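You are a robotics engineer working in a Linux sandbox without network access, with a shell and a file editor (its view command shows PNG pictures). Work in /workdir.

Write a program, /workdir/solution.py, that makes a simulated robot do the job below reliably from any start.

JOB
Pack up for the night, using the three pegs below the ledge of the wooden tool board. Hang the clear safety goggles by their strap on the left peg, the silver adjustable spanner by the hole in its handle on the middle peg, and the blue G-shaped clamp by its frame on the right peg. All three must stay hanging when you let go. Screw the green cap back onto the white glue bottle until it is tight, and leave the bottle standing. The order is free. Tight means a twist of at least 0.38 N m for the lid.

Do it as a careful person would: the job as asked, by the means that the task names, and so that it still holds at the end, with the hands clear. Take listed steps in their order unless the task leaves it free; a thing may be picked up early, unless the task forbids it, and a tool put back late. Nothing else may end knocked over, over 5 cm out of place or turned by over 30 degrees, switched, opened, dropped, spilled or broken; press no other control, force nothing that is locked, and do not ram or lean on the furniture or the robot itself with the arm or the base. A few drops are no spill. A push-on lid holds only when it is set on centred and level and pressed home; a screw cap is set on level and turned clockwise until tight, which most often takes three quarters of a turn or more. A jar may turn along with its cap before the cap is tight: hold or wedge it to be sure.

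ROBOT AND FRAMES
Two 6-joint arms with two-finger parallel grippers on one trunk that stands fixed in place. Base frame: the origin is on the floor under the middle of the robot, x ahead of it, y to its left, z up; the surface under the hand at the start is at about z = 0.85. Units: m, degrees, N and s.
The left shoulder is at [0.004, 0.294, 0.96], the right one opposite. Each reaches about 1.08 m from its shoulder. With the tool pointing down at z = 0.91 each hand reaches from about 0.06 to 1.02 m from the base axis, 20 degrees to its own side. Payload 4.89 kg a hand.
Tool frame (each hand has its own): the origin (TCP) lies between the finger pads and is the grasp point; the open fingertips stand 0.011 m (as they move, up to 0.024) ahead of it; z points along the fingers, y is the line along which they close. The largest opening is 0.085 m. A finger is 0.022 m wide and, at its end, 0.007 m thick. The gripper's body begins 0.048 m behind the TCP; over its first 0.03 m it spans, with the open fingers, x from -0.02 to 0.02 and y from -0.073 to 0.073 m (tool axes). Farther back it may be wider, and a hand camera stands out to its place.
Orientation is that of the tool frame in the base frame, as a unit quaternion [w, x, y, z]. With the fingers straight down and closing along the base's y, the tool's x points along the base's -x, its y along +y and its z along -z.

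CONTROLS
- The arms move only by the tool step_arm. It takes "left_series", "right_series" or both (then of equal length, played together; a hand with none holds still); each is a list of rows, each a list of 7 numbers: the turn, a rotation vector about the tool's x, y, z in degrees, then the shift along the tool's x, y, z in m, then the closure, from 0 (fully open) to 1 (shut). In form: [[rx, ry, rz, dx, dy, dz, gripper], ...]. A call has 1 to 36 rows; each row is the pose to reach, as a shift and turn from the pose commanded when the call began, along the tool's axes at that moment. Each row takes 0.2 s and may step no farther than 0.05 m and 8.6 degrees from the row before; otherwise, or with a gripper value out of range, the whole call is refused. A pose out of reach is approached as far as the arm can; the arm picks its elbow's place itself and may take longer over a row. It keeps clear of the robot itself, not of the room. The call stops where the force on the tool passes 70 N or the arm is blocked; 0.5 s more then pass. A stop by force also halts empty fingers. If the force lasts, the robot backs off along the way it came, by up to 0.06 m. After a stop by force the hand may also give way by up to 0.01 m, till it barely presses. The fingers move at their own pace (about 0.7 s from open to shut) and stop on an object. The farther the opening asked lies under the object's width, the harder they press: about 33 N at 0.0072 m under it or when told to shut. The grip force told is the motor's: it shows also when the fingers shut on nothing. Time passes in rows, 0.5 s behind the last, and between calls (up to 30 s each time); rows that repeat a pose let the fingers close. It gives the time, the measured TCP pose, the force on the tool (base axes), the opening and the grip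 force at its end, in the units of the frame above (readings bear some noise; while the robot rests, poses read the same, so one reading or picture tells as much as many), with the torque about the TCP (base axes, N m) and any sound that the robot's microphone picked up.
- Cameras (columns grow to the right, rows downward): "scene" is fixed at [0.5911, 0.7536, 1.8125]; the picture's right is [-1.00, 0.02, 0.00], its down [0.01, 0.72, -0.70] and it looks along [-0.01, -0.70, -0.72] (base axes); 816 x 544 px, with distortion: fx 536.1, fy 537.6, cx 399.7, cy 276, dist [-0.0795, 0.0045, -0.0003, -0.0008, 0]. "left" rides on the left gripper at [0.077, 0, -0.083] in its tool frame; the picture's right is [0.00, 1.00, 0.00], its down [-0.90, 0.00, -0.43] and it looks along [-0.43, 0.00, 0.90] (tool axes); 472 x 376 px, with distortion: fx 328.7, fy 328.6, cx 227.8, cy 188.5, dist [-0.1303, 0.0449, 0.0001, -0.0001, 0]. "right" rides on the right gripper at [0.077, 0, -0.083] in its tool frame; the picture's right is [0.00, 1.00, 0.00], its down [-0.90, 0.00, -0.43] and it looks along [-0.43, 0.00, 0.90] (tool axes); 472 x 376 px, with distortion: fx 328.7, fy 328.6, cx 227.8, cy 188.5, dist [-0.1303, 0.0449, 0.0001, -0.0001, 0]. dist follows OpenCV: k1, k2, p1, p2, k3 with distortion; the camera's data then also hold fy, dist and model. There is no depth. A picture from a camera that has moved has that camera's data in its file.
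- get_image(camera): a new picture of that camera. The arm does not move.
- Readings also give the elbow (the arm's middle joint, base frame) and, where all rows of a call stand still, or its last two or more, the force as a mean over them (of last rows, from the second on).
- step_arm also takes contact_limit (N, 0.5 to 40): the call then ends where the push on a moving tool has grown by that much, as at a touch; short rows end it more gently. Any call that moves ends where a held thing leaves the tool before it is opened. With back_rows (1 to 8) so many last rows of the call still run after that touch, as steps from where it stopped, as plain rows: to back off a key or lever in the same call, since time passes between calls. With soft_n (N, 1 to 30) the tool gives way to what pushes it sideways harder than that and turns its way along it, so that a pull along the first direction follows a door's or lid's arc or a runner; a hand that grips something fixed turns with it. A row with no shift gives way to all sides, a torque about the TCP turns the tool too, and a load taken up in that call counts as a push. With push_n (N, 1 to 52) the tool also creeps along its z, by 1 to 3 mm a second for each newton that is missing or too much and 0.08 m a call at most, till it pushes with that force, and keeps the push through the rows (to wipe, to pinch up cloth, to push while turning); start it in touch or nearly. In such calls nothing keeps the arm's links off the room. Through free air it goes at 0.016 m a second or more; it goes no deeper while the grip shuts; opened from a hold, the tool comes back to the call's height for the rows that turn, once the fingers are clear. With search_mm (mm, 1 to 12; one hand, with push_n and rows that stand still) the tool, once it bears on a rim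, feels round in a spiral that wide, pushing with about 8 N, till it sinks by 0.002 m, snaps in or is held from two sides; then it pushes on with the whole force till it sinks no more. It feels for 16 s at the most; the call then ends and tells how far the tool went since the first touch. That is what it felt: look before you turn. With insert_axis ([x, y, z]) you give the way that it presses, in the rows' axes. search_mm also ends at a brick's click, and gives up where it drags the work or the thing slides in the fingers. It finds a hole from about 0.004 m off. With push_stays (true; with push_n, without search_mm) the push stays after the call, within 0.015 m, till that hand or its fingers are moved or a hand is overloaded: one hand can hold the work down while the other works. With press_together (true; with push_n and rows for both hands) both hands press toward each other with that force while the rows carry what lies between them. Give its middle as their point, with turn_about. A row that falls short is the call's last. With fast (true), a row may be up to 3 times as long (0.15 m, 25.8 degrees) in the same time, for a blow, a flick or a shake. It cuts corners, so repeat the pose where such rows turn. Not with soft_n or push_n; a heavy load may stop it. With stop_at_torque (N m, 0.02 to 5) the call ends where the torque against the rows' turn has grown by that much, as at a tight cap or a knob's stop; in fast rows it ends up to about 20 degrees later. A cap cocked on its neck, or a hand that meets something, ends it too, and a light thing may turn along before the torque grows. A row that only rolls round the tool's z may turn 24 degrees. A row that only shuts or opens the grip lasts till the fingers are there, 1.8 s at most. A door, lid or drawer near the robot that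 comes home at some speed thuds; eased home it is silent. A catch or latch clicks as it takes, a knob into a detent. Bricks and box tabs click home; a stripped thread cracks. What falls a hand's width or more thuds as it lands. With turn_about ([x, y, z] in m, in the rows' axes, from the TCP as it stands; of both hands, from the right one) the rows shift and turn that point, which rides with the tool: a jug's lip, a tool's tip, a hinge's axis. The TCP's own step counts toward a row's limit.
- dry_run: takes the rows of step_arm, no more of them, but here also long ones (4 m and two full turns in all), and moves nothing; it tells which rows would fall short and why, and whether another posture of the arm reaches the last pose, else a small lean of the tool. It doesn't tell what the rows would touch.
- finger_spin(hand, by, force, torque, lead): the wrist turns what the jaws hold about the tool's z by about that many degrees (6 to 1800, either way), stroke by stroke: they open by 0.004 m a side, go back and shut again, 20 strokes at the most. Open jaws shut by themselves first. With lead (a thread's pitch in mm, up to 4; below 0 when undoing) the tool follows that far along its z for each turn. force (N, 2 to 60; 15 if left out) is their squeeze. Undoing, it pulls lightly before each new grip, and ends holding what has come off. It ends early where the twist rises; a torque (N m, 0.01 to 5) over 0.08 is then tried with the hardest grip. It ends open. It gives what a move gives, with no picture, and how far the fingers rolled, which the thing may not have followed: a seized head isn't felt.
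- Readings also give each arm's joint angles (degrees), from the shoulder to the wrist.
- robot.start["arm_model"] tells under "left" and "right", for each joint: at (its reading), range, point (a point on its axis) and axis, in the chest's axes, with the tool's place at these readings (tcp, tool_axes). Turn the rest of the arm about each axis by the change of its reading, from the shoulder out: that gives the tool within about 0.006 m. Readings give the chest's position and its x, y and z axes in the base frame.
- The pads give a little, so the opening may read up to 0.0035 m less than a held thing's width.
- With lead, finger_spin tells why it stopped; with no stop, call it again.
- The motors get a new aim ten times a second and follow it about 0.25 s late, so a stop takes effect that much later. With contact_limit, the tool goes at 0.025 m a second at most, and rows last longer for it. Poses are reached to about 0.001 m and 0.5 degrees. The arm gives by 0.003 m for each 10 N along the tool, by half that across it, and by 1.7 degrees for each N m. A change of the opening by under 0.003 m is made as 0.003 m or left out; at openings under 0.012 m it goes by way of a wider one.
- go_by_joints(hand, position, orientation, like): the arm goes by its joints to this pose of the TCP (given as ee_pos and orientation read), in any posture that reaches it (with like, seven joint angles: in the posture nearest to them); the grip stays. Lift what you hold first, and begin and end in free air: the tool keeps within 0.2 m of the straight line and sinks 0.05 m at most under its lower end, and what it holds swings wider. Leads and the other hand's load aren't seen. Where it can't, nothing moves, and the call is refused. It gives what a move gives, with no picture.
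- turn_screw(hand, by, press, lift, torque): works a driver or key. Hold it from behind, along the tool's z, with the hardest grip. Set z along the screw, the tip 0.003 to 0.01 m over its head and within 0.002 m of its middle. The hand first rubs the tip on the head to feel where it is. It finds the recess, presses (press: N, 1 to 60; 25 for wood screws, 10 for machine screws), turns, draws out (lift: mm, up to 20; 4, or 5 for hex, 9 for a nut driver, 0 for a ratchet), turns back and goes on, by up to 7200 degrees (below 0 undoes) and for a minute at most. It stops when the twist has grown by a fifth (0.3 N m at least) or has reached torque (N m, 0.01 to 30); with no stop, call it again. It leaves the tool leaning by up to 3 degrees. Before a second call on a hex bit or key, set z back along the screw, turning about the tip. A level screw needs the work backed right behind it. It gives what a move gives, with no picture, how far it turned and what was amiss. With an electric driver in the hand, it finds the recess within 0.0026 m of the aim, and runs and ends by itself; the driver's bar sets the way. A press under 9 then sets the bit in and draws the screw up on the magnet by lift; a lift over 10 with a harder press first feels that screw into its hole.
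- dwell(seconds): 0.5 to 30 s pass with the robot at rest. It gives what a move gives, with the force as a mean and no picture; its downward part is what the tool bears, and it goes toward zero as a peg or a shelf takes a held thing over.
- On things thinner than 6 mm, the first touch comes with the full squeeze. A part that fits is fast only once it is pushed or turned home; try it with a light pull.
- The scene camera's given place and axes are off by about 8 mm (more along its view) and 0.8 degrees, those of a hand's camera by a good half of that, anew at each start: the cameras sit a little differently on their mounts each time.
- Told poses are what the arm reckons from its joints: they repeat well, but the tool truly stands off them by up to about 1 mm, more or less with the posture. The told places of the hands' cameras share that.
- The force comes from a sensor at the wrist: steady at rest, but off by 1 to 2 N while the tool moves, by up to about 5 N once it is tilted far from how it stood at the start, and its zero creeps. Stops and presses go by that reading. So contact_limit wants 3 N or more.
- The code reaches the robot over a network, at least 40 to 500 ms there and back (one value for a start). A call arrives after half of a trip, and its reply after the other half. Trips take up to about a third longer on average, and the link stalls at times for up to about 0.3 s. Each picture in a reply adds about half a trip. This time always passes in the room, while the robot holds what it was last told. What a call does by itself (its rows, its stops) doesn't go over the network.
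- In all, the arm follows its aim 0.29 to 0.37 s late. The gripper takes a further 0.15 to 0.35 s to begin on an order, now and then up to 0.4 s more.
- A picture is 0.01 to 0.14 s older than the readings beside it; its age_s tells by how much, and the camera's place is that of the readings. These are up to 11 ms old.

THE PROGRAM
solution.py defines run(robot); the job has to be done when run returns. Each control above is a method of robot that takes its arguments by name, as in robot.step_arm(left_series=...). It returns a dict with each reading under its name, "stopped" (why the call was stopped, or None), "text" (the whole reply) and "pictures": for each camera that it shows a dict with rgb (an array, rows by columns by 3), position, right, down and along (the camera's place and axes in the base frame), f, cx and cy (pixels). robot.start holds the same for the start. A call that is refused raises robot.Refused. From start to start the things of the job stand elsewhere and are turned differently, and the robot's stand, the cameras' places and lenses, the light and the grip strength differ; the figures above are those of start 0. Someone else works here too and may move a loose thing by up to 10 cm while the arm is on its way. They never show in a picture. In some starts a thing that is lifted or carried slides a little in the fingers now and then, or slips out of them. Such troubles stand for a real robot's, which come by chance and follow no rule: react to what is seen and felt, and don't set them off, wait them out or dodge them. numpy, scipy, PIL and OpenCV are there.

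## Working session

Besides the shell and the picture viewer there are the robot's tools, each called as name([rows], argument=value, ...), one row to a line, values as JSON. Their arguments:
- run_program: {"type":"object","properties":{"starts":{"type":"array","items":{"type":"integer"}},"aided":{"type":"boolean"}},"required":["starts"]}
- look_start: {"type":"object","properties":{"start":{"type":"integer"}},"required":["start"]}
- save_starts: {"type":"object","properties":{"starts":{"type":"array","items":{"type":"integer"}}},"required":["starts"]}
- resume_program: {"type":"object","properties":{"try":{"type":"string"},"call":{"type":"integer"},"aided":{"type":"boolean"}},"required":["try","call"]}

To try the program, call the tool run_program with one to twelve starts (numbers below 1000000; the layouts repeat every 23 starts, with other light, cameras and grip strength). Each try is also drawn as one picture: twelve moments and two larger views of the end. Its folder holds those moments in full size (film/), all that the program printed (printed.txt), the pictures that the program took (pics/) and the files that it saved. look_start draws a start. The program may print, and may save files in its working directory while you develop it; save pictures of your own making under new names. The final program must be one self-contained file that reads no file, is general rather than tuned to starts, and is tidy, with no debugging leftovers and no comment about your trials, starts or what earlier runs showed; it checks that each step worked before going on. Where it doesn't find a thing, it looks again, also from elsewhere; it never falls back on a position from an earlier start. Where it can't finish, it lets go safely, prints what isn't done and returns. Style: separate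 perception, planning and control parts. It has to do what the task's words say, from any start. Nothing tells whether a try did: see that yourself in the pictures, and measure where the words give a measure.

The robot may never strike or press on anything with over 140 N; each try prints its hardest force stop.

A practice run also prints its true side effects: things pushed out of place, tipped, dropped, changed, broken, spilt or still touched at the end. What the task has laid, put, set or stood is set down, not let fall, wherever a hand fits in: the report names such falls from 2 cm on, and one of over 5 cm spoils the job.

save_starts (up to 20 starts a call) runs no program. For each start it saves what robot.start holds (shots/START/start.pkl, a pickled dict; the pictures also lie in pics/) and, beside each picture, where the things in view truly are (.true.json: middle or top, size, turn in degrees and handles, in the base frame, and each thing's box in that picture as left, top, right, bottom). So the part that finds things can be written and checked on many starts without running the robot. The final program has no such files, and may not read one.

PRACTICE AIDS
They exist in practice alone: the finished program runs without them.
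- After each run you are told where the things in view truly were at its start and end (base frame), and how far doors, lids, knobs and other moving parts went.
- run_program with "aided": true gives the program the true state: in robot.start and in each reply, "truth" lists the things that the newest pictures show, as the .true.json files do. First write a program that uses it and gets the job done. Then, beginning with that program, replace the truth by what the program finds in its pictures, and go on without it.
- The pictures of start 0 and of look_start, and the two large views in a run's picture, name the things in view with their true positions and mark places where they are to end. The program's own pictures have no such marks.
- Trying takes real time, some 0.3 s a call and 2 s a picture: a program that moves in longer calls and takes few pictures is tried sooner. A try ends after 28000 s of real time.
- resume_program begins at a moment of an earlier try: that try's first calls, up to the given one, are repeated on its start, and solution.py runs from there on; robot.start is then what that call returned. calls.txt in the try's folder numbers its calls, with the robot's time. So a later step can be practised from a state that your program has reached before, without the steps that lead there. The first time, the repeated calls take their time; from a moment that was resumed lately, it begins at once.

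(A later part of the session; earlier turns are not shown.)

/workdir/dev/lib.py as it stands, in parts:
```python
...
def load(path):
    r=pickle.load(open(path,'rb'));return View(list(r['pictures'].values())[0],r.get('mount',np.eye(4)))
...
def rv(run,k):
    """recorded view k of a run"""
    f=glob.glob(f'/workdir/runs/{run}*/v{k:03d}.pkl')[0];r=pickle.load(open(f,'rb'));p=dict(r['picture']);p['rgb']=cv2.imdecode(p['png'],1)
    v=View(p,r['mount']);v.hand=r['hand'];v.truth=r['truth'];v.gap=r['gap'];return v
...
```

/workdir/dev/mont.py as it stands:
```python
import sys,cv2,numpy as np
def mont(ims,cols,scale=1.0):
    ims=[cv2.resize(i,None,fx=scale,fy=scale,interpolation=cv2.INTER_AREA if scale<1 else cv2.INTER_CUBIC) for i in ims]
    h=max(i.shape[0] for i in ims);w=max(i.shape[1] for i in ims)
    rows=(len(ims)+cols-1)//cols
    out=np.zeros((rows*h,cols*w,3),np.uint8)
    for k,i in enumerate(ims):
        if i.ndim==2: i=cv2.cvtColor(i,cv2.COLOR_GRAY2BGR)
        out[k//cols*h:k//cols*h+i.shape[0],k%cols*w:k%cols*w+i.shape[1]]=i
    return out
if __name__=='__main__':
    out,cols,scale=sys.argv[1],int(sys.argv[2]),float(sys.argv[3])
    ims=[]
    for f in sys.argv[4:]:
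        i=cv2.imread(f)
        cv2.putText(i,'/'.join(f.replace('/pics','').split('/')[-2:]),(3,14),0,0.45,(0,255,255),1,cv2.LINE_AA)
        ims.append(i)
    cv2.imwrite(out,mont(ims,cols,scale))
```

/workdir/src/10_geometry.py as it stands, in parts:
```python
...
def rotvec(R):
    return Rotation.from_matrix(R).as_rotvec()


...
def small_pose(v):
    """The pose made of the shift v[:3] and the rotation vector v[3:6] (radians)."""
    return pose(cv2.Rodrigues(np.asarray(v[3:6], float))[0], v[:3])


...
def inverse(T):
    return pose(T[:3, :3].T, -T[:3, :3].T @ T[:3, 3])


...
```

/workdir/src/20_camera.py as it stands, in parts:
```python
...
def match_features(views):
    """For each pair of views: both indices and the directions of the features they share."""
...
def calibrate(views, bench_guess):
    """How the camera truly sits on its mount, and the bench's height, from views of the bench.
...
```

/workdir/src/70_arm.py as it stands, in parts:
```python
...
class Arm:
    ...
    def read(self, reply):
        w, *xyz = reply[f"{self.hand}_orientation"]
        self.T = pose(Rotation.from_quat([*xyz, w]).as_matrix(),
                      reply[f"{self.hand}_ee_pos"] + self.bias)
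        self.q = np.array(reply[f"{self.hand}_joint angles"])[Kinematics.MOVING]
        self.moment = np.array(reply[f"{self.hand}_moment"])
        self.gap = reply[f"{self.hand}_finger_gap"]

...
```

View /workdir/v/a.png

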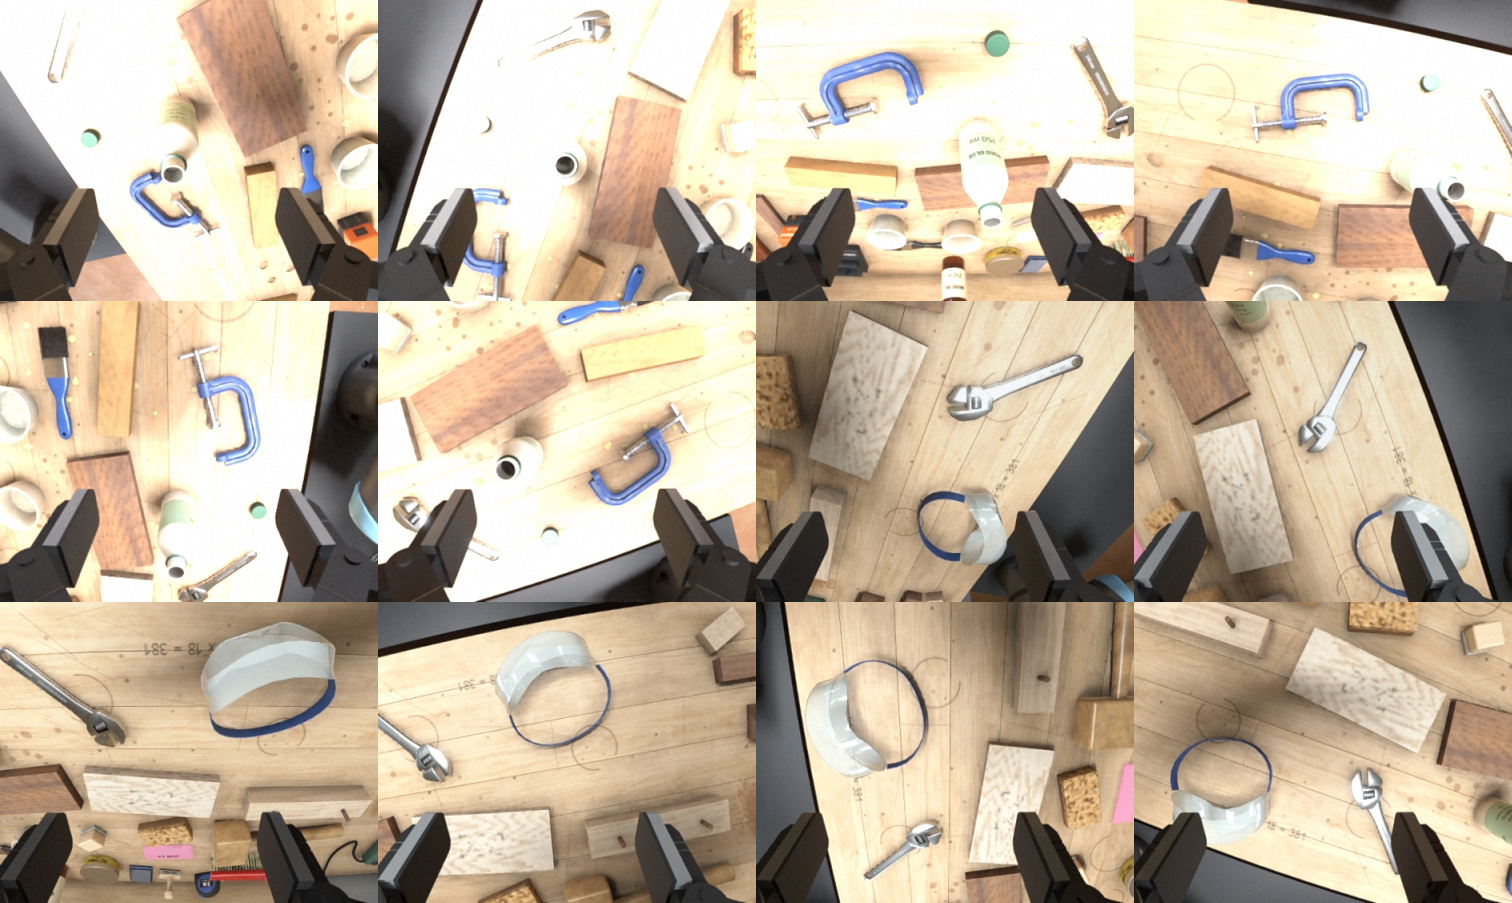

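```bash
cd /workdir && cat > dev/t.py <<'E'
exec(open('/workdir/dev/lib.py').read())
for d in sorted(glob.glob('/workdir/runs/01[3-6]_*')):
    r=os.path.basename(d)
    out=[]
    for ks in (range(4,10),range(13,19)):
        vs=[]
        for k in ks:
            p=pickle.load(open(f'{d}/v{k:03d}.pkl','rb'))['picture'];vs.append(cv2.imdecode(p['png'],1)[:245])
        a=np.array(vs);out.append('%3d sat %.2f'%(np.median(a),(a.min(-1)>250).mean()))
    print(r,out)
E
python3 dev/t.py; ls shots | head -50; cat src/30_fit.py
```

```text
013_start0 ['169 sat 0.00', '190 sat 0.01']
014_start1 ['147 sat 0.00', '160 sat 0.00']
014_start5 ['173 sat 0.01', '176 sat 0.00']
014_start9 ['157 sat 0.00', '152 sat 0.00']
015_start1 ['147 sat 0.00', '160 sat 0.00']
015_start11 ['161 sat 0.00', '187 sat 0.05']
015_start14 ['130 sat 0.00', '169 sat 0.00']
015_start16 ['116 sat 0.00', '148 sat 0.00']
015_start21 ['168 sat 0.00', '161 sat 0.00']
015_start3 ['158 sat 0.00', '159 sat 0.00']
015_start4 ['151 sat 0.00', '162 sat 0.00']
015_start7 ['153 sat 0.00', '160 sat 0.00']
015_start8 ['160 sat 0.00', '156 sat 0.00']
015_start9 ['157 sat 0.00', '152 sat 0.00']
016_start102 ['182 sat 0.00', '184 sat 0.01']
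016_start106 ['174 sat 0.01', '153 sat 0.00']
016_start110 ['148 sat 0.00', '159 sat 0.00']
016_start112 ['177 sat 0.01', '162 sat 0.00']
016_start113 ['155 sat 0.00', '197 sat 0.02']
016_start117 ['151 sat 0.00', '152 sat 0.00']
016_start118 ['149 sat 0.00', '157 sat 0.00']
016_start119 ['165 sat 0.00', '163 sat 0.00']
016_start120 ['166 sat 0.00', '156 sat 0.00']
016_start122 ['184 sat 0.01', '183 sat 0.01']
016_start128 ['170 sat 0.00', '177 sat 0.01']
016_start130 ['178 sat 0.00', '251 sat 0.28']
0
1
10
11
12
13
14
15
16
17
18
19
2
20
21
22
23
24
25
26
27
28
29
3
30
31
32
33
34
35
36
37
38
39
4
5
6
7
8
9


# ======================================================================================
# Perception: colour cues and outline fitting
# ======================================================================================

def log_colours(view, blur=0.7):
    return np.log(cv2.GaussianBlur(view.rgb.astype(np.float32), (0, 0), blur) + 10)


def coolness(view, blur=0.7):
    """Blue against red: below 0 on wood, near 0 on bare metal, far above 0 on blue paint."""
    colours = log_colours(view, blur)
    return colours[..., 2] - colours[..., 0]


def blueness(view):
    colours = log_colours(view)
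    return np.clip((colours[..., 2] - np.maximum(colours[..., 0], colours[..., 1])) + 0.2, 0, 0.5) * 2


def greenness(view):
    colours = log_colours(view)
    return np.clip(colours[..., 1] - np.maximum(colours[..., 0], colours[..., 2] - 0.1) + 0.1,
                   0, 0.4) * 2.5


def lightness(view):
    return log_colours(view).mean(-1)


def darkness(view):
    return -lightness(view)


def strap_cue(view):
    """Bands that are both bluer than what lies round them and darker in red."""
    def stands_out(image):
        return cv2.morphologyEx(image, cv2.MORPH_TOPHAT, np.ones((61, 61), np.uint8))

    both = np.minimum(stands_out(coolness(view)), stands_out(-log_colours(view)[..., 0]))
    return np.clip(both - 0.15, 0, 0.3) / 0.3


def contrast(view):
    """Two channels in which a metal's edge shows, be it by lightness or by colour."""
    return np.dstack([lightness(view), 3 * coolness(view)])


@dataclass
class Outline:
    """Points on a thing's edge in its own frame, and the way out of the thing at each."""

    points: np.ndarray
    outward: np.ndarray
    ridge: bool = False         # the points run along the middle of a band instead

    @classmethod
    def along(cls, corners, spacing, z=0.0):
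        """The outline along a polyline that has the thing to its left."""
        corners = np.asarray(corners, float)
        run = np.r_[0, np.cumsum(np.linalg.norm(np.diff(corners, axis=0), axis=1))]
        at = np.arange(spacing / 2, run[-1], spacing)
        points = np.stack([np.interp(at, run, c) for c in corners.T], -1)
        way = np.diff(corners, axis=0)[np.searchsorted(run, at) - 1]
        way /= np.linalg.norm(way, axis=1, keepdims=True)
        return cls(np.c_[points, np.full(len(at), z)], np.c_[way[:, 1], -way[:, 0], 0 * at])

    @classmethod
    def disc(cls, radius, count=36, centre=(0, 0, 0)):
        return cls(circle(radius, count, centre), circle(1, count))

    def __add__(self, other):
        return Outline(np.r_[self.points, other.points], np.r_[self.outward, other.outward])

    def inverted(self):
        return Outline(self.points, -self.outward)


def edge_strength(image, pixels, normals, offsets, ridge):
    """How strong an edge, or a ridge, lies across each normal at each offset (pixels) along it.

    In an image of one channel only a fall is an edge; in one of several, any change.
    """
    def at(shift):
        grid = pixels[:, None] + normals[:, None] * (offsets + shift)[:, None]
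        return cv2.remap(image, grid.astype(np.float32), None, cv2.INTER_LINEAR,
                         borderMode=cv2.BORDER_REPLICATE)

    if ridge:
        shifts = np.arange(-24, 24.1, 1.0)
        return sum(at(shift) * np.exp(-(shift / 10) ** 2) for shift in shifts) / 5
    fall = at(-1.0) - at(1.0)
    return np.linalg.norm(fall, axis=-1) if image.ndim == 3 else np.maximum(fall, 0)


def seen_outline(view, outline, T):
    """The pixels of an outline at pose T and its normals there."""
    pixels = view.project(apply(T, outline.points))
    along = view.project(apply(T, outline.points + 1e-4 * np.cross(Z, outline.outward))) - pixels
    out = view.project(apply(T, outline.points + 1e-4 * outline.outward)) - pixels
    normals = along[:, ::-1] * [1, -1]
    normals *= np.sign((normals * out).sum(1))[:, None]
    return pixels, normals / np.maximum(np.linalg.norm(normals, axis=1, keepdims=True), 1e-12)


def tempered(misses, scale):
    """Misses for a least squares fit in which those far above the scale hardly count."""
    return np.sign(misses) * scale * np.sqrt(np.log1p((misses / scale) ** 2))


def outline_share(views, images, outline, T):
    """The share of the visible outline that lies on an edge which stands out from those near it."""
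    offsets = np.array([-7, -5.5, -4, -1, -0.5, 0, 0.5, 1, 4, 5.5, 7]) * (4 if outline.ridge else 1)
    found = visible = 0
    for view, image in zip(views, images):
        strength = edge_strength(image, *seen_outline(view, outline, T), offsets, outline.ridge)
        beside = np.minimum(strength[:, :3].mean(1), strength[:, -3:].mean(1))
        shown = view.shows(apply(T, outline.points))
        found += (shown & (strength[:, 3:-3].max(1) > 0.06 + 2 * beside)).sum()
        visible += shown.sum()
    return found / max(visible, 15)


def fit_outline(views, cue, outline, T, slack, reaches=(6, 3, 2), pivot=None):
    """Move the pose T till the outline lies on edges of the cue in all the views.

    slack holds how far T is likely to be off, along (m) and about (degrees) the axes of the
    pivot, or its own. Returns the pose and the share of the visible outline that found an edge.
    """
    images = [view.image(cue) for view in views]
    slack = np.r_[slack[:3], np.radians(slack[3:])]
    pivot = T if pivot is None else pivot

    def moved(v):
        return pivot @ small_pose(v * slack) @ inverse(pivot) @ T

    def misses(v):
        points = apply(moved(v), outline.points)
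        return np.concatenate([((view.project(points) - pixels) * normals).sum(1)
                               for view, (pixels, normals) in zip(views, targets)])

    v = np.zeros(6)
    for reach in reaches:
        offsets = np.arange(-reach, reach + 0.01, 0.25)
        targets, visible, peaks = [], [], []
        for view, image in zip(views, images):
            pixels, normals = seen_outline(view, outline, moved(v))
            strength = edge_strength(image, pixels, normals, offsets, outline.ridge)
            best = (strength * np.exp(-0.3 * (offsets / reach) ** 2)).argmax(1)
            targets.append((pixels + normals * offsets[best, None], normals))
            visible.extend(view.shows(apply(moved(v), outline.points)))
            peaks.extend(strength[np.arange(len(best)), best])
        weights = np.clip(np.array(peaks) / 0.08 - 0.5, 0, 1) * visible
        scale = max(reach / 3, 0.7)
        v = optimize.least_squares(lambda v: np.r_[tempered(weights * misses(v), scale), v], v,
                                   max_nfev=15).x
    return moved(v), outline_share(views, images, outline, moved(v))
```

save_starts(starts=[130,200,201,202,203,204,205,206,207,208,209,210,211,212,213,214,215,216,217,218])

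```text
shots/130: start.pkl, pics/000_scene.true.json, pics/000_right.true.json, pics/000_left.true.json
shots/200: start.pkl, pics/000_scene.true.json, pics/000_right.true.json, pics/000_left.true.json
shots/201: start.pkl, pics/000_scene.true.json, pics/000_right.true.json, pics/000_left.true.json
shots/202: start.pkl, pics/000_scene.true.json, pics/000_right.true.json, pics/000_left.true.json
shots/203: start.pkl, pics/000_scene.true.json, pics/000_right.true.json, pics/000_left.true.json
shots/204: start.pkl, pics/000_scene.true.json, pics/000_right.true.json, pics/000_left.true.json
shots/205: start.pkl, pics/000_scene.true.json, pics/000_right.true.json, pics/000_left.true.json
shots/206: start.pkl, pics/000_scene.true.json, pics/000_right.true.json, pics/000_left.true.json
shots/207: start.pkl, pics/000_scene.true.json, pics/000_right.true.json, pics/000_left.true.json
shots/208: start.pkl, pics/000_scene.true.json, pics/000_right.true.json, pics/000_left.true.json
shots/209: start.pkl, pics/000_scene.true.json, pics/000_right.true.json, pics/000_left.true.json
shots/210: start.pkl, pics/000_scene.true.json, pics/000_right.true.json, pics/000_left.true.json
shots/211: start.pkl, pics/000_scene.true.json, pics/000_right.true.json, pics/000_left.true.json
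shots/212: start.pkl, pics/000_scene.true.json, pics/000_right.true.json, pics/000_left.true.json
shots/213: start.pkl, pics/000_scene.true.json, pics/000_right.true.json, pics/000_left.true.json
shots/214: start.pkl, pics/000_scene.true.json, pics/000_right.true.json, pics/000_left.true.json
shots/215: start.pkl, pics/000_scene.true.json, pics/000_right.true.json, pics/000_left.true.json
shots/216: start.pkl, pics/000_scene.true.json, pics/000_right.true.json, pics/000_left.true.json
shots/217: start.pkl, pics/000_scene.true.json, pics/000_right.true.json, pics/000_left.true.json
shots/218: start.pkl, pics/000_scene.true.json, pics/000_right.true.json, pics/000_left.true.json
```

```bash
cd /workdir && cat > dev/expo.py <<'E'
import glob,pickle,numpy as np,os,sys,cv2
rows=[]
for d in glob.glob('/workdir/shots/*'):
    s=int(os.path.basename(d));st=pickle.load(open(d+'/start.pkl','rb'))
    o=[]
    for c in ('left','right'):
        a=st['pictures'][c]['rgb'][:245];g=cv2.cvtColor(a,cv2.COLOR_RGB2GRAY)
        m=g>np.percentile(g,50)
        col=a[m].mean(0)
        o.append((np.percentile(g,75),(a.max(-1)>250).mean(),np.log(col[2]/col[0]),np.log(col[1]/col[0]),np.median(np.abs(cv2.Laplacian(g.astype(np.float32),-1)))))
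    rows.append((s,o))
rows.sort(key=lambda r:-max(r[1][0][0],r[1][1][0]))
sel=rows if len(sys.argv)>1 else rows[:12]+rows[-8:]
for s,o in sel: print(s,s%23,' | '.join('%3d sat %.2f b/r %.2f g/r %.2f n %.0f'%x for x in o))
print(len(rows))
E
python3 dev/expo.py
```

```text
130 15 163 sat 0.00 b/r -0.28 g/r -0.11 n 4 | 250 sat 0.54 b/r -0.13 g/r -0.02 n 4
11 11 181 sat 0.00 b/r -0.24 g/r -0.11 n 5 | 223 sat 0.22 b/r -0.23 g/r -0.09 n 4
18 18 218 sat 0.18 b/r -0.27 g/r -0.11 n 5 | 200 sat 0.12 b/r -0.36 g/r -0.17 n 3
0 0 180 sat 0.01 b/r -0.27 g/r -0.11 n 3 | 209 sat 0.16 b/r -0.29 g/r -0.12 n 4
23 0 189 sat 0.01 b/r -0.25 g/r -0.10 n 5 | 207 sat 0.11 b/r -0.28 g/r -0.12 n 6
210 3 177 sat 0.00 b/r -0.21 g/r -0.08 n 6 | 207 sat 0.15 b/r -0.30 g/r -0.14 n 3
5 5 181 sat 0.00 b/r -0.25 g/r -0.10 n 4 | 205 sat 0.10 b/r -0.28 g/r -0.11 n 5
208 1 190 sat 0.00 b/r -0.27 g/r -0.11 n 4 | 205 sat 0.01 b/r -0.16 g/r -0.04 n 5
212 5 203 sat 0.11 b/r -0.34 g/r -0.15 n 4 | 182 sat 0.00 b/r -0.31 g/r -0.14 n 4
31 8 202 sat 0.05 b/r -0.25 g/r -0.10 n 5 | 192 sat 0.00 b/r -0.30 g/r -0.12 n 3
202 18 199 sat 0.03 b/r -0.29 g/r -0.13 n 5 | 160 sat 0.00 b/r -0.20 g/r -0.07 n 4
10 10 170 sat 0.00 b/r -0.29 g/r -0.12 n 3 | 199 sat 0.01 b/r -0.30 g/r -0.12 n 4
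7 7 158 sat 0.00 b/r -0.32 g/r -0.14 n 3 | 176 sat 0.00 b/r -0.32 g/r -0.12 n 5
3 3 172 sat 0.00 b/r -0.28 g/r -0.13 n 4 | 175 sat 0.00 b/r -0.29 g/r -0.12 n 6
17 17 174 sat 0.04 b/r -0.42 g/r -0.20 n 3 | 168 sat 0.00 b/r -0.30 g/r -0.12 n 4
203 19 136 sat 0.00 b/r -0.28 g/r -0.11 n 4 | 174 sat 0.00 b/r -0.34 g/r -0.16 n 4
207 0 170 sat 0.00 b/r -0.29 g/r -0.13 n 6 | 167 sat 0.00 b/r -0.23 g/r -0.09 n 5
37 14 168 sat 0.00 b/r -0.28 g/r -0.13 n 6 | 158 sat 0.00 b/r -0.23 g/r -0.09 n 4
26 3 157 sat 0.00 b/r -0.33 g/r -0.16 n 3 | 167 sat 0.00 b/r -0.30 g/r -0.13 n 6
16 16 119 sat 0.00 b/r -0.34 g/r -0.15 n 3 | 164 sat 0.00 b/r -0.27 g/r -0.12 n 3
60
```

```bash
cd /workdir && cat src/35_shapes.py src/40_measure.py
```

```text
# ======================================================================================
# Perception: what the things look like
#
# A thing that is to hang has its origin where the peg's axis will pass. Its x axis points
# up when it hangs, and its z axis up when it lies. Cap and bottle have theirs underneath.
# ======================================================================================

@dataclass
class Patch:
    """A flat piece of a thing, at height z, that stands out from a rim round it in a cue."""

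    cue: object
    corners: np.ndarray
    z: float = 0.0
    rim: float = 0.009
    weight: float = 1.0


@dataclass
class Shape:
    name: str
    height: float               # of its origin over the bench when it rests there
    patches: list               # to find it by
    outline: Outline            # to measure it by, in this cue:
    cue: object
    balls: np.ndarray           # the room it takes: rows of x, y, z, radius
    round: bool = False
    two_faced: bool = False     # it looks different when it lies on its other face
    flipped: bool = False

    def mirrored(self):
        flip = np.array([1, -1, 1, 1])
        outline = replace(self.outline, points=self.outline.points * flip[:3],
                          outward=self.outline.outward * flip[:3])
        return replace(self, outline=outline, balls=self.balls * flip, flipped=True,
                       patches=[replace(p, corners=p.corners * flip[:2]) for p in self.patches])


def beads(points, radius, spacing=0.7):
    """Balls along a polyline; the radius may differ from point to point."""
    rows = np.c_[np.asarray(points, float), np.broadcast_to(radius, len(points))]
    run = np.r_[0, np.cumsum(np.linalg.norm(np.diff(rows[:, :3], axis=0), axis=1))]
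    at = np.linspace(0, run[-1], int(run[-1] / (spacing * rows[:, 3].mean())) + 2)
    return np.stack([np.interp(at, run, column) for column in rows.T], -1)


def placed(T, balls):
    return np.c_[apply(T, balls[:, :3]), balls[:, 3]]


def level(points, z=0.0):
    return np.c_[points, np.broadcast_to(z, len(points))]


HOLE = Outline.disc(0.00575, centre=(0, 0, 0.004))
HANDLE = np.r_[[(-0.128, -0.012), (-0.093, -0.009)], arc((0, 0), (0.0125, 0.0114), -90, 90),
               [(-0.093, 0.009), (-0.128, 0.012)]]


def spanner_shape():
    head = [(-0.138, 0.015), (-0.155, 0.022), (-0.168, 0.029), (-0.183, 0.026), (-0.194, 0.014),
            (-0.169, 0.005), (-0.170, -0.007), (-0.198, 0.002), (-0.197, -0.005),
            (-0.183, -0.020), (-0.163, -0.027), (-0.136, -0.022), (-0.130, -0.012)]
    body = np.r_[HANDLE, head]
    outline = Outline.along(body, 0.003) + HOLE.inverted()
    balls = np.r_[beads([(0, 0, 0), (-0.13, 0, 0)], 0.012),
                  beads(level(arc((-0.165, 0), 0.019, 0, 360)), 0.012)]
    return Shape("spanner", 0.005, [Patch(coolness, body)], outline, contrast, balls,
                 two_faced=True)


def clamp_shape():
    def side(radius):
        return np.r_[[(radius - 0.0105, -0.031)], arc((-0.0105, 0.0005), radius, 0, 90),
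                     arc((-0.0805, 0.0005), radius, 90, 180), [(-0.0805 - radius, -0.031)]]

    outline = Outline.along(side(0.038), 0.004) + Outline.along(side(0.016)[::-1], 0.004)
    balls = np.r_[beads(level(side(0.027)), 0.013),
                  beads([(-0.045, -0.0325, 0), (-0.165, -0.0325, 0)], 0.008),
                  beads([(-0.165, -0.06, 0), (-0.165, 0.003, 0)], 0.006)]
    screw = np.array([(-0.128, -0.0285), (-0.161, -0.0285), (-0.161, 0), (-0.168, 0),
                      (-0.168, -0.058), (-0.161, -0.058), (-0.161, -0.0365), (-0.128, -0.0365)])
    patches = [Patch(blueness, np.r_[side(0.038), side(0.016)[::-1]]),
               Patch(coolness, screw, rim=0.006, weight=0.3)]
    return Shape("clamp", 0.01, patches, outline, blueness, balls, two_faced=True)


def strap_point(angle):
    """The middle of the goggles' strap and its way out of the loop, 0 degrees at the back."""
    c, s = np.cos(np.radians(angle)), np.sin(np.radians(angle))
    point = np.array([0.066 * c - 0.058, 0.081 * s, 0.024 * (1 - c)])
    return point, unit([0.081 * c, 0.066 * s, 0])


def goggles_shape():
    middle, outward = map(np.array, zip(*[strap_point(a) for a in range(-100, 101, 4)]))
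    strap = np.r_[middle + 0.003 * outward, (middle - 0.003 * outward)[::-1]][:, :2]
    lens = np.r_[arc((-0.075, 0), (0.075, 0.074), 100, 260),
                 arc((-0.082, 0), (0.024, 0.066), 260, 100)]
    balls = np.r_[beads(middle, 0.011),
                  *[beads(level(arc((-0.075, 0), (0.055, 0.064), 100, 260), z), 0.022)
                    for z in (0.01, 0.045)]]
    return Shape("goggles", 0.01, [Patch(blueness, strap, 0.008), Patch(coolness, lens, 0.055)],
                 Outline(middle, outward, ridge=True), strap_cue, balls)


def disc_corners(radius):
    return circle(radius)[:, :2]


SPANNER, CLAMP, GOGGLES = spanner_shape(), clamp_shape(), goggles_shape()
CAP_RADIUS, CAP_HEIGHT, NECK_HEIGHT, CLOSED_HEIGHT = 0.015, 0.016, 0.168, 0.172
CAP = Shape("cap", 0.0, [Patch(greenness, disc_corners(CAP_RADIUS), 0.014)],
            Outline.disc(0.0143, centre=(0, 0, CAP_HEIGHT)), greenness,
            np.array([[0, 0, 0.008, 0.017]]), round=True)
BOTTLE = Shape("bottle", 0.0,
               [Patch(darkness, disc_corners(0.0105), NECK_HEIGHT, 0.004),
                Patch(greenness, disc_corners(0.03), 0.05, 0.02),
                Patch(greenness, disc_corners(0.03), 0.09, 0.02)],
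               Outline.disc(0.01075, centre=(0, 0, NECK_HEIGHT)), darkness,
               np.r_[beads([(0, 0, 0.01), (0, 0, 0.112)], 0.031, 0.4),
                     beads([(0, 0, 0.13), (0, 0, 0.158)], (0.022, 0.016), 0.4)], round=True)


# ======================================================================================
# Perception: finding things
# ======================================================================================

CELL = 0.003


@dataclass
class Sighting:
    shape: Shape
    T: np.ndarray
    score: float = 0.0

    @property
    def balls(self):
        return placed(self.T, self.shape.balls)

    @property
    def middle(self):
        return self.balls[:, :3].mean(0)

    def is_like(self, other):
        distance, angle = gap_between(self.T, other.T)
        return self.shape.flipped == other.shape.flipped and distance < 0.05 and angle < 40


def top_view(views, cue, grid, z):
    """A cue on a level plane: its mean over the views that show each cell."""
    points = np.dstack([grid, np.full(grid.shape[:2], z)])
    total, count = np.zeros((2, *grid.shape[:2]), np.float32)
    for view in views:
        seen = view.shows(points)
        total += seen * view.sample(view.image(cue), points)
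        count += seen
    mean = total / np.maximum(count, 1)
    return np.where(count > 0, mean, np.median(mean[count > 0]) if count.any() else 0)


def patch_scores(image, patch, angle):
    """For each cell: how well the image correlates with the patch, put there at that angle."""
    corners = patch.corners @ rot(Z, angle)[:2, :2].T / CELL
    rim = round(patch.rim / CELL)
    half = int(np.abs(corners).max()) + rim + 2
    fine = np.zeros((4 * (2 * half + 1),) * 2, np.uint8)
    cv2.fillPoly(fine, [np.int32(np.round((corners + half + 0.5) * 4 - 0.5))], 255)
    inside = cv2.resize(fine, (2 * half + 1,) * 2, interpolation=cv2.INTER_AREA) / np.float32(255)
    support = cv2.dilate(inside, cv2.getStructuringElement(cv2.MORPH_ELLIPSE, (2 * rim + 1,) * 2))
    support /= support.sum()
    template = inside - (inside * support).sum()
    template /= np.sqrt((template ** 2 * support).sum())
    mean, square, match = (cv2.filter2D(i, -1, k) for i, k in
                           ((image, support), (image ** 2, support), (image, template * support)))
    return match / np.sqrt(np.maximum(square - mean ** 2, 0) + 0.05 ** 2)


def search(views, shape, bench_z, low, high, count=5):
    """The likeliest poses of a thing on the bench, between the corners low and high."""
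    grid = np.dstack(np.meshgrid(*(np.arange(a - 0.15, b + 0.15, CELL) for a, b in zip(low, high))))
    allowed = ((grid >= low) & (grid <= high)).all(-1)
    z = bench_z + shape.height
    images = [top_view(views, p.cue, grid, z + p.z).astype(np.float32) for p in shape.patches]
    found = []
    for face in [shape, shape.mirrored()] if shape.two_faced else [shape]:
        for angle in [0] if shape.round else range(0, 360, 5):
            scores = allowed * np.average([patch_scores(image, patch, angle)
                                           for image, patch in zip(images, face.patches)],
                                          0, [patch.weight for patch in face.patches])
            for _ in range(2):
                spot = grid[np.unravel_index(scores.argmax(), scores.shape)]
                found.append(Sighting(face, pose(rot(Z, angle), [*spot, z]), scores.max()))
                scores[np.abs(grid - spot).max(-1) < 0.05] = 0
    distinct = []
    for sighting in sorted(found, key=lambda sighting: -sighting.score):
        if not any(sighting.is_like(other) for other in distinct):
            distinct.append(sighting)
        if len(distinct) == count:
            break
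    return distinct


# ======================================================================================
# Perception: measuring things that have been found
# ======================================================================================

def measure_on_bench(views, sighting):
    """The sighting made exact; its score is now the share of its outline that was seen."""
    shape = sighting.shape
    pivot = pose(p=sighting.middle)
    T, share = fit_outline(views, shape.cue, shape.outline, sighting.T,
                           [0.006, 0.006, 0, 0, 0, 0 if shape.round else 6], (12, 6, 3, 3), pivot)
    return Sighting(shape, T, share)


def locate(views, shape, bench_z, low, high):
    """The best sighting of a thing between two corners, scored by its look and by its outline."""
    sightings = []
    for rough in search(views, shape, bench_z, low, high):
        exact = measure_on_bench(views, rough)
        sightings.append(replace(exact, score=rough.score + exact.score / 2))
    return max(sightings, key=lambda sighting: sighting.score)


def measure_in_hand(view, shape, grasp):
    """The tool's pose in the frame of the thing it holds, and the share of the outline seen.

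    Between the pads a thing can slide along them, and swing about the line that they close along.
    """
    if shape.name == "spanner":
        # Its polished edges mirror whatever is round them; the hole is what can be trusted.
        outline, slack, reaches = HOLE, [0.004, 0.001, 0, 0, 3, 0], (6, 3, 2)
    else:
        outline, slack, reaches = shape.outline, [0.004, 0.001, 0.002, 0.5, 3, 1], (20, 10, 5, 3, 3)
    pads = view.tool @ pose(p=[0, 0, 0.018])
    slips = itertools.product(np.arange(-0.028, 0.0121, 0.004), (0, -12, 12, -24, 24))
    best = (grasp, 0)
    for slide, swing in sorted(slips, key=lambda slip: abs(slip[0]) + 0.001 * abs(slip[1])):
        slip = pads @ pose(rot(Y, swing), slide * X) @ inverse(pads)
        guess = slip @ view.tool @ inverse(grasp)
        T, share = fit_outline([view], shape.cue, outline, guess, slack, reaches, pads)
        if share > best[1] and gap_between(T, guess)[1] < 12:
            best = inverse(T) @ view.tool, share
        if best[1] > 0.85:
            break
    return best


def measure_peg(views, peg):
    """A peg's pose from close by."""
    pixels = []
    for view in views:
        expected = view.project(peg[:3, 3])
        radius = PEG_RADIUS * view.K[0, 0] / view.depth(peg[:3, 3])
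        dots = [d for d in grey_dots(view, radius) if np.linalg.norm(d - expected) < 2 * radius]
        pixels.append(dots[0] if dots else expected)
    start = pose(peg[:3, :3], triangulate(views, pixels)[0])
    T, share = fit_outline(views, coolness, PEG_TIP, start, [0.003] * 3 + [0] * 3, (6, 3, 2))
    if share < 0.5:
        raise Setback("the peg's tip is not to be seen")
    return T


def measure_hanging(view, shape, T):
    """Where a thing hangs, or swings, that was let go at T; and the share of its outline seen."""
    fits = [fit_outline([view], shape.cue, shape.outline, T @ pose(rot(Z, swing)),
                        [0.002, 0.003, 0.006, 6, 6, 6], (16, 8, 4, 3, 3))
            for swing in (0, 8, -8, 16, -16)]
    return max(fits, key=lambda fit: fit[1])
```

```bash
cd /workdir && cat > dev/t.py <<'E'
exec(open('/workdir/dev/lib.py').read())
from multiprocessing import Pool
def calib2(views):
    pairs=match_features(views)
    first=np.concatenate([np.full(len(a),i) for i,j,a,b in pairs]);second=np.concatenate([np.full(len(a),j) for i,j,a,b in pairs])
    A=np.concatenate([a for i,j,a,b in pairs]);B=np.concatenate([b for i,j,a,b in pairs])
    told=np.array([v.told for v in views])
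    def meet(v,k):
        C=told@small_pose(v)
        p,q=C[first[k],:3,3],C[second[k],:3,3]
        a=np.einsum('nij,nj->ni',C[first[k],:3,:3],A[k]);b=np.einsum('nij,nj->ni',C[second[k],:3,:3],B[k])
        n=np.cross(a,b);nn=(n*n).sum(1)
        s=(np.cross(q-p,b)*n).sum(1)/nn
        return ((q-p)*n).sum(1)/np.sqrt(nn),p+a*s[:,None],s
    v=np.zeros(6);every=np.ones(len(A),bool)
    for limit in (0.03,0.01,0.004,0.002,0.0015):
        m,P,s=meet(v,every);k=(np.abs(m)<limit)&(s>0.1)&(s<0.8)
        v=optimize.least_squares(lambda v:np.r_[meet(v,k)[0],0.05*v],v,loss='cauchy',f_scale=limit/4,x_scale=0.005).x
    m,P,s=meet(v,k)
    return small_pose(v),P,np.std(m)
def one(d):
    r=os.path.basename(d);out=[]
    for ks in (range(4,10),range(13,19)):
        vs=[rv(r,k) for k in ks]
        m,h=calibrate(vs,0.85);m2,P,sd=calib2(vs)
        D=inverse(m)@m2
        z=P[:,2];z=z[np.abs(z-0.85)<0.012];c=max(z,key=lambda c:(np.abs(z-c)<0.002).sum());zz=np.median(z[np.abs(z-c)<0.003])
        out.append('%5.1f %5.1f %5.1f r %5.2f %5.2f %5.2f h %.4f %.4f n %4d/%4d'%(*D[:3,3]*1000,*np.degrees(rotvec(D[:3,:3])),h,zz,(np.abs(z-c)<0.003).sum(),len(P)))
    return r,out
ds=sorted(glob.glob('/workdir/runs/01[56]_*'))
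with Pool(4) as p:
    for r,o in p.map(one,ds): print(r[4:].ljust(9),' | '.join(o))
E
nproc; time python3 dev/t.py
```

```text
2
start1     -0.1   0.0  -0.3 r  0.00  0.01  0.03 h 0.8500 0.8501 n  983/1794 |   0.1   0.4  -0.5 r  0.06  0.00  0.10 h 0.8508 0.8508 n  401/ 815
start11    -0.1   0.0  -0.3 r  0.00  0.01  0.03 h 0.8500 0.8501 n  983/1794 |   0.1   0.4  -0.5 r  0.06  0.00  0.10 h 0.8508 0.8508 n  401/ 815
start14    -0.1   0.4  -0.1 r  0.05  0.02  0.06 h 0.8501 0.8503 n  403/ 907 |   0.2   0.3   0.3 r  0.04 -0.02  0.08 h 0.8504 0.8502 n  409/ 754
start16     0.1   0.2  -0.4 r  0.02 -0.01 -0.04 h 0.8501 0.8503 n  782/1287 |   0.3   0.4  -0.1 r  0.05 -0.04 -0.10 h 0.8496 0.8496 n  583/1065
start21     0.3  -0.6   0.6 r -0.08 -0.04  0.03 h 0.8495 0.8495 n  461/ 956 |  -0.2   0.1  -1.0 r -0.01  0.01 -0.06 h 0.8506 0.8510 n  494/ 954
start3      0.2  -0.1   0.7 r -0.01 -0.02  0.05 h 0.8500 0.8497 n  730/1305 |   0.2   0.1   0.7 r  0.02 -0.02 -0.01 h 0.8499 0.8497 n  272/ 479
start4     -0.0   0.3   0.0 r  0.02  0.01  0.07 h 0.8495 0.8498 n  464/ 967 |   0.0   0.4  -0.2 r  0.05  0.00  0.01 h 0.8497 0.8496 n  610/1099
start7      0.2   0.1  -0.6 r  0.01 -0.03 -0.09 h 0.8492 0.8492 n 1487/2838 |  -0.1   0.1  -0.7 r -0.00  0.00 -0.05 h 0.8505 0.8510 n  593/1230
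start8     -0.5  -0.4  -0.2 r -0.06  0.07  0.00 h 0.8488 0.8490 n  951/1725 |  -0.0  -0.2  -0.1 r -0.02  0.00 -0.02 h 0.8500 0.8501 n  498/1026
start9     -0.0   0.3   0.1 r  0.04  0.01  0.05 h 0.8494 0.8495 n 1034/1847 |  -0.0   0.1   0.5 r  0.02  0.00 -0.01 h 0.8502 0.8499 n  542/1037
start102    0.1   0.9  -0.3 r  0.10 -0.00  0.04 h 0.8498 0.8499 n  763/1558 |  -0.1   0.0  -0.7 r -0.00  0.01 -0.01 h 0.8504 0.8506 n  622/1249
start106    0.0   0.0   0.1 r  0.01 -0.02 -0.07 h 0.8499 0.8498 n  780/1774 |  -0.1   0.2  -0.4 r  0.02  0.00 -0.05 h 0.8496 0.8498 n  397/ 766
start110    0.3  -0.1  -0.6 r  0.01 -0.03 -0.05 h 0.8489 0.8486 n  554/1155 |   0.2   0.2  -0.1 r  0.02 -0.03 -0.02 h 0.8508 0.8508 n  424/ 917
start112    0.0   0.4  -0.5 r  0.06 -0.01 -0.02 h 0.8482 0.8481 n  763/1155 |  -0.0   0.8  -0.7 r  0.09  0.01  0.04 h 0.8503 0.8507 n  395/ 766
start113    0.4   0.3   0.5 r  0.03 -0.05 -0.03 h 0.8491 0.8492 n  756/1444 |   0.0   0.2   0.2 r  0.02 -0.01 -0.04 h 0.8510 0.8509 n  278/ 608
start117    1.8  -1.3  -1.0 r -0.17 -0.23 -0.23 h 0.8497 0.8502 n  328/ 880 |  -0.5   0.3   0.3 r  0.02  0.05 -0.12 h 0.8502 0.8506 n  295/ 650
start118   -0.1   0.5   0.1 r  0.07  0.00 -0.04 h 0.8491 0.8489 n  558/1160 |   0.1   0.4  -0.6 r  0.04 -0.01  0.07 h 0.8500 0.8503 n  341/ 648
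start119    0.0  -0.4   0.7 r -0.06 -0.02 -0.11 h 0.8489 0.8488 n  499/1280 |   0.0   0.1   0.7 r  0.01  0.00  0.07 h 0.8498 0.8499 n  574/1047
start120    0.0  -0.3   0.2 r -0.04 -0.01 -0.03 h 0.8498 0.8498 n  561/ 998 |  -0.2   0.1   0.2 r  0.01  0.02 -0.00 h 0.8505 0.8505 n  361/ 666
start122   -0.4   0.9   0.3 r  0.10  0.04 -0.05 h 0.8492 0.8491 n  766/1848 |   0.0  -0.0  -0.1 r -0.01 -0.01 -0.03 h 0.8502 0.8505 n  830/1414
start128    0.6  -0.4  -0.6 r -0.06 -0.07  0.02 h 0.8500 0.8502 n  566/1171 |   0.0   0.2  -0.2 r  0.02 -0.00  0.01 h 0.8505 0.8506 n  675/1319
start130   -0.1   0.3   0.2 r  0.03  0.01 -0.01 h 0.8492 0.8493 n  700/1693 |  -1.1   0.7   1.9 r  0.10  0.13 -0.03 h 0.8719 0.8502 n   64/ 367
real	2m24.879s
user	4m19.443s
sys	0m5.339s
```

save_starts(starts=[219,220,221,222,223,224,225,226,227,228,229,230,231,232,233,234,235,236,237,238])

```text
shots/219: start.pkl, pics/000_scene.true.json, pics/000_right.true.json, pics/000_left.true.json
shots/220: start.pkl, pics/000_scene.true.json, pics/000_right.true.json, pics/000_left.true.json
shots/221: start.pkl, pics/000_scene.true.json, pics/000_right.true.json, pics/000_left.true.json
shots/222: start.pkl, pics/000_scene.true.json, pics/000_right.true.json, pics/000_left.true.json
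shots/223: start.pkl, pics/000_scene.true.json, pics/000_right.true.json, pics/000_left.true.json
shots/224: start.pkl, pics/000_scene.true.json, pics/000_right.true.json, pics/000_left.true.json
shots/225: start.pkl, pics/000_scene.true.json, pics/000_right.true.json, pics/000_left.true.json
shots/226: start.pkl, pics/000_scene.true.json, pics/000_right.true.json, pics/000_left.true.json
shots/227: start.pkl, pics/000_scene.true.json, pics/000_right.true.json, pics/000_left.true.json
shots/228: start.pkl, pics/000_scene.true.json, pics/000_right.true.json, pics/000_left.true.json
shots/229: start.pkl, pics/000_scene.true.json, pics/000_right.true.json, pics/000_left.true.json
shots/230: start.pkl, pics/000_scene.true.json, pics/000_right.true.json, pics/000_left.true.json
shots/231: start.pkl, pics/000_scene.true.json, pics/000_right.true.json, pics/000_left.true.json
shots/232: start.pkl, pics/000_scene.true.json, pics/000_right.true.json, pics/000_left.true.json
shots/233: start.pkl, pics/000_scene.true.json, pics/000_right.true.json, pics/000_left.true.json
shots/234: start.pkl, pics/000_scene.true.json, pics/000_right.true.json, pics/000_left.true.json
shots/235: start.pkl, pics/000_scene.true.json, pics/000_right.true.json, pics/000_left.true.json
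shots/236: start.pkl, pics/000_scene.true.json, pics/000_right.true.json, pics/000_left.true.json
shots/237: start.pkl, pics/000_scene.true.json, pics/000_right.true.json, pics/000_left.true.json
shots/238: start.pkl, pics/000_scene.true.json, pics/000_right.true.json, pics/000_left.true.json
```

save_starts(starts=[239,240,241,242,243,244,245,246,247,248,249,250,251,252,253,254,255,256,257,258])

```text
shots/239: start.pkl, pics/000_scene.true.json, pics/000_right.true.json, pics/000_left.true.json
shots/240: start.pkl, pics/000_scene.true.json, pics/000_right.true.json, pics/000_left.true.json
shots/241: start.pkl, pics/000_scene.true.json, pics/000_right.true.json, pics/000_left.true.json
shots/242: start.pkl, pics/000_scene.true.json, pics/000_right.true.json, pics/000_left.true.json
shots/243: start.pkl, pics/000_scene.true.json, pics/000_right.true.json, pics/000_left.true.json
shots/244: start.pkl, pics/000_scene.true.json, pics/000_right.true.json, pics/000_left.true.json
shots/245: start.pkl, pics/000_scene.true.json, pics/000_right.true.json, pics/000_left.true.json
shots/246: start.pkl, pics/000_scene.true.json, pics/000_right.true.json, pics/000_left.true.json
shots/247: start.pkl, pics/000_scene.true.json, pics/000_right.true.json, pics/000_left.true.json
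shots/248: start.pkl, pics/000_scene.true.json, pics/000_right.true.json, pics/000_left.true.json
shots/249: start.pkl, pics/000_scene.true.json, pics/000_right.true.json, pics/000_left.true.json
shots/250: start.pkl, pics/000_scene.true.json, pics/000_right.true.json, pics/000_left.true.json
shots/251: start.pkl, pics/000_scene.true.json, pics/000_right.true.json, pics/000_left.true.json
shots/252: start.pkl, pics/000_scene.true.json, pics/000_right.true.json, pics/000_left.true.json
shots/253: start.pkl, pics/000_scene.true.json, pics/000_right.true.json, pics/000_left.true.json
shots/254: start.pkl, pics/000_scene.true.json, pics/000_right.true.json, pics/000_left.true.json
shots/255: start.pkl, pics/000_scene.true.json, pics/000_right.true.json, pics/000_left.true.json
shots/256: start.pkl, pics/000_scene.true.json, pics/000_right.true.json, pics/000_left.true.json
shots/257: start.pkl, pics/000_scene.true.json, pics/000_right.true.json, pics/000_left.true.json
shots/258: start.pkl, pics/000_scene.true.json, pics/000_right.true.json, pics/000_left.true.json
```

save_starts(starts=[259,260,261,262,263,264,265,266,267,268,269,270,271,272,273,274,275,276,277,278])

```text
shots/259: start.pkl, pics/000_scene.true.json, pics/000_right.true.json, pics/000_left.true.json
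shots/260: start.pkl, pics/000_scene.true.json, pics/000_right.true.json, pics/000_left.true.json
shots/261: start.pkl, pics/000_scene.true.json, pics/000_right.true.json, pics/000_left.true.json
shots/262: start.pkl, pics/000_scene.true.json, pics/000_right.true.json, pics/000_left.true.json
shots/263: start.pkl, pics/000_scene.true.json, pics/000_right.true.json, pics/000_left.true.json
shots/264: start.pkl, pics/000_scene.true.json, pics/000_right.true.json, pics/000_left.true.json
shots/265: start.pkl, pics/000_scene.true.json, pics/000_right.true.json, pics/000_left.true.json
shots/266: start.pkl, pics/000_scene.true.json, pics/000_right.true.json, pics/000_left.true.json
shots/267: start.pkl, pics/000_scene.true.json, pics/000_right.true.json, pics/000_left.true.json
shots/268: start.pkl, pics/000_scene.true.json, pics/000_right.true.json, pics/000_left.true.json
shots/269: start.pkl, pics/000_scene.true.json, pics/000_right.true.json, pics/000_left.true.json
shots/270: start.pkl, pics/000_scene.true.json, pics/000_right.true.json, pics/000_left.true.json
shots/271: start.pkl, pics/000_scene.true.json, pics/000_right.true.json, pics/000_left.true.json
shots/272: start.pkl, pics/000_scene.true.json, pics/000_right.true.json, pics/000_left.true.json
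shots/273: start.pkl, pics/000_scene.true.json, pics/000_right.true.json, pics/000_left.true.json
shots/274: start.pkl, pics/000_scene.true.json, pics/000_right.true.json, pics/000_left.true.json
shots/275: start.pkl, pics/000_scene.true.json, pics/000_right.true.json, pics/000_left.true.json
shots/276: start.pkl, pics/000_scene.true.json, pics/000_right.true.json, pics/000_left.true.json
shots/277: start.pkl, pics/000_scene.true.json, pics/000_right.true.json, pics/000_left.true.json
shots/278: start.pkl, pics/000_scene.true.json, pics/000_right.true.json, pics/000_left.true.json
```

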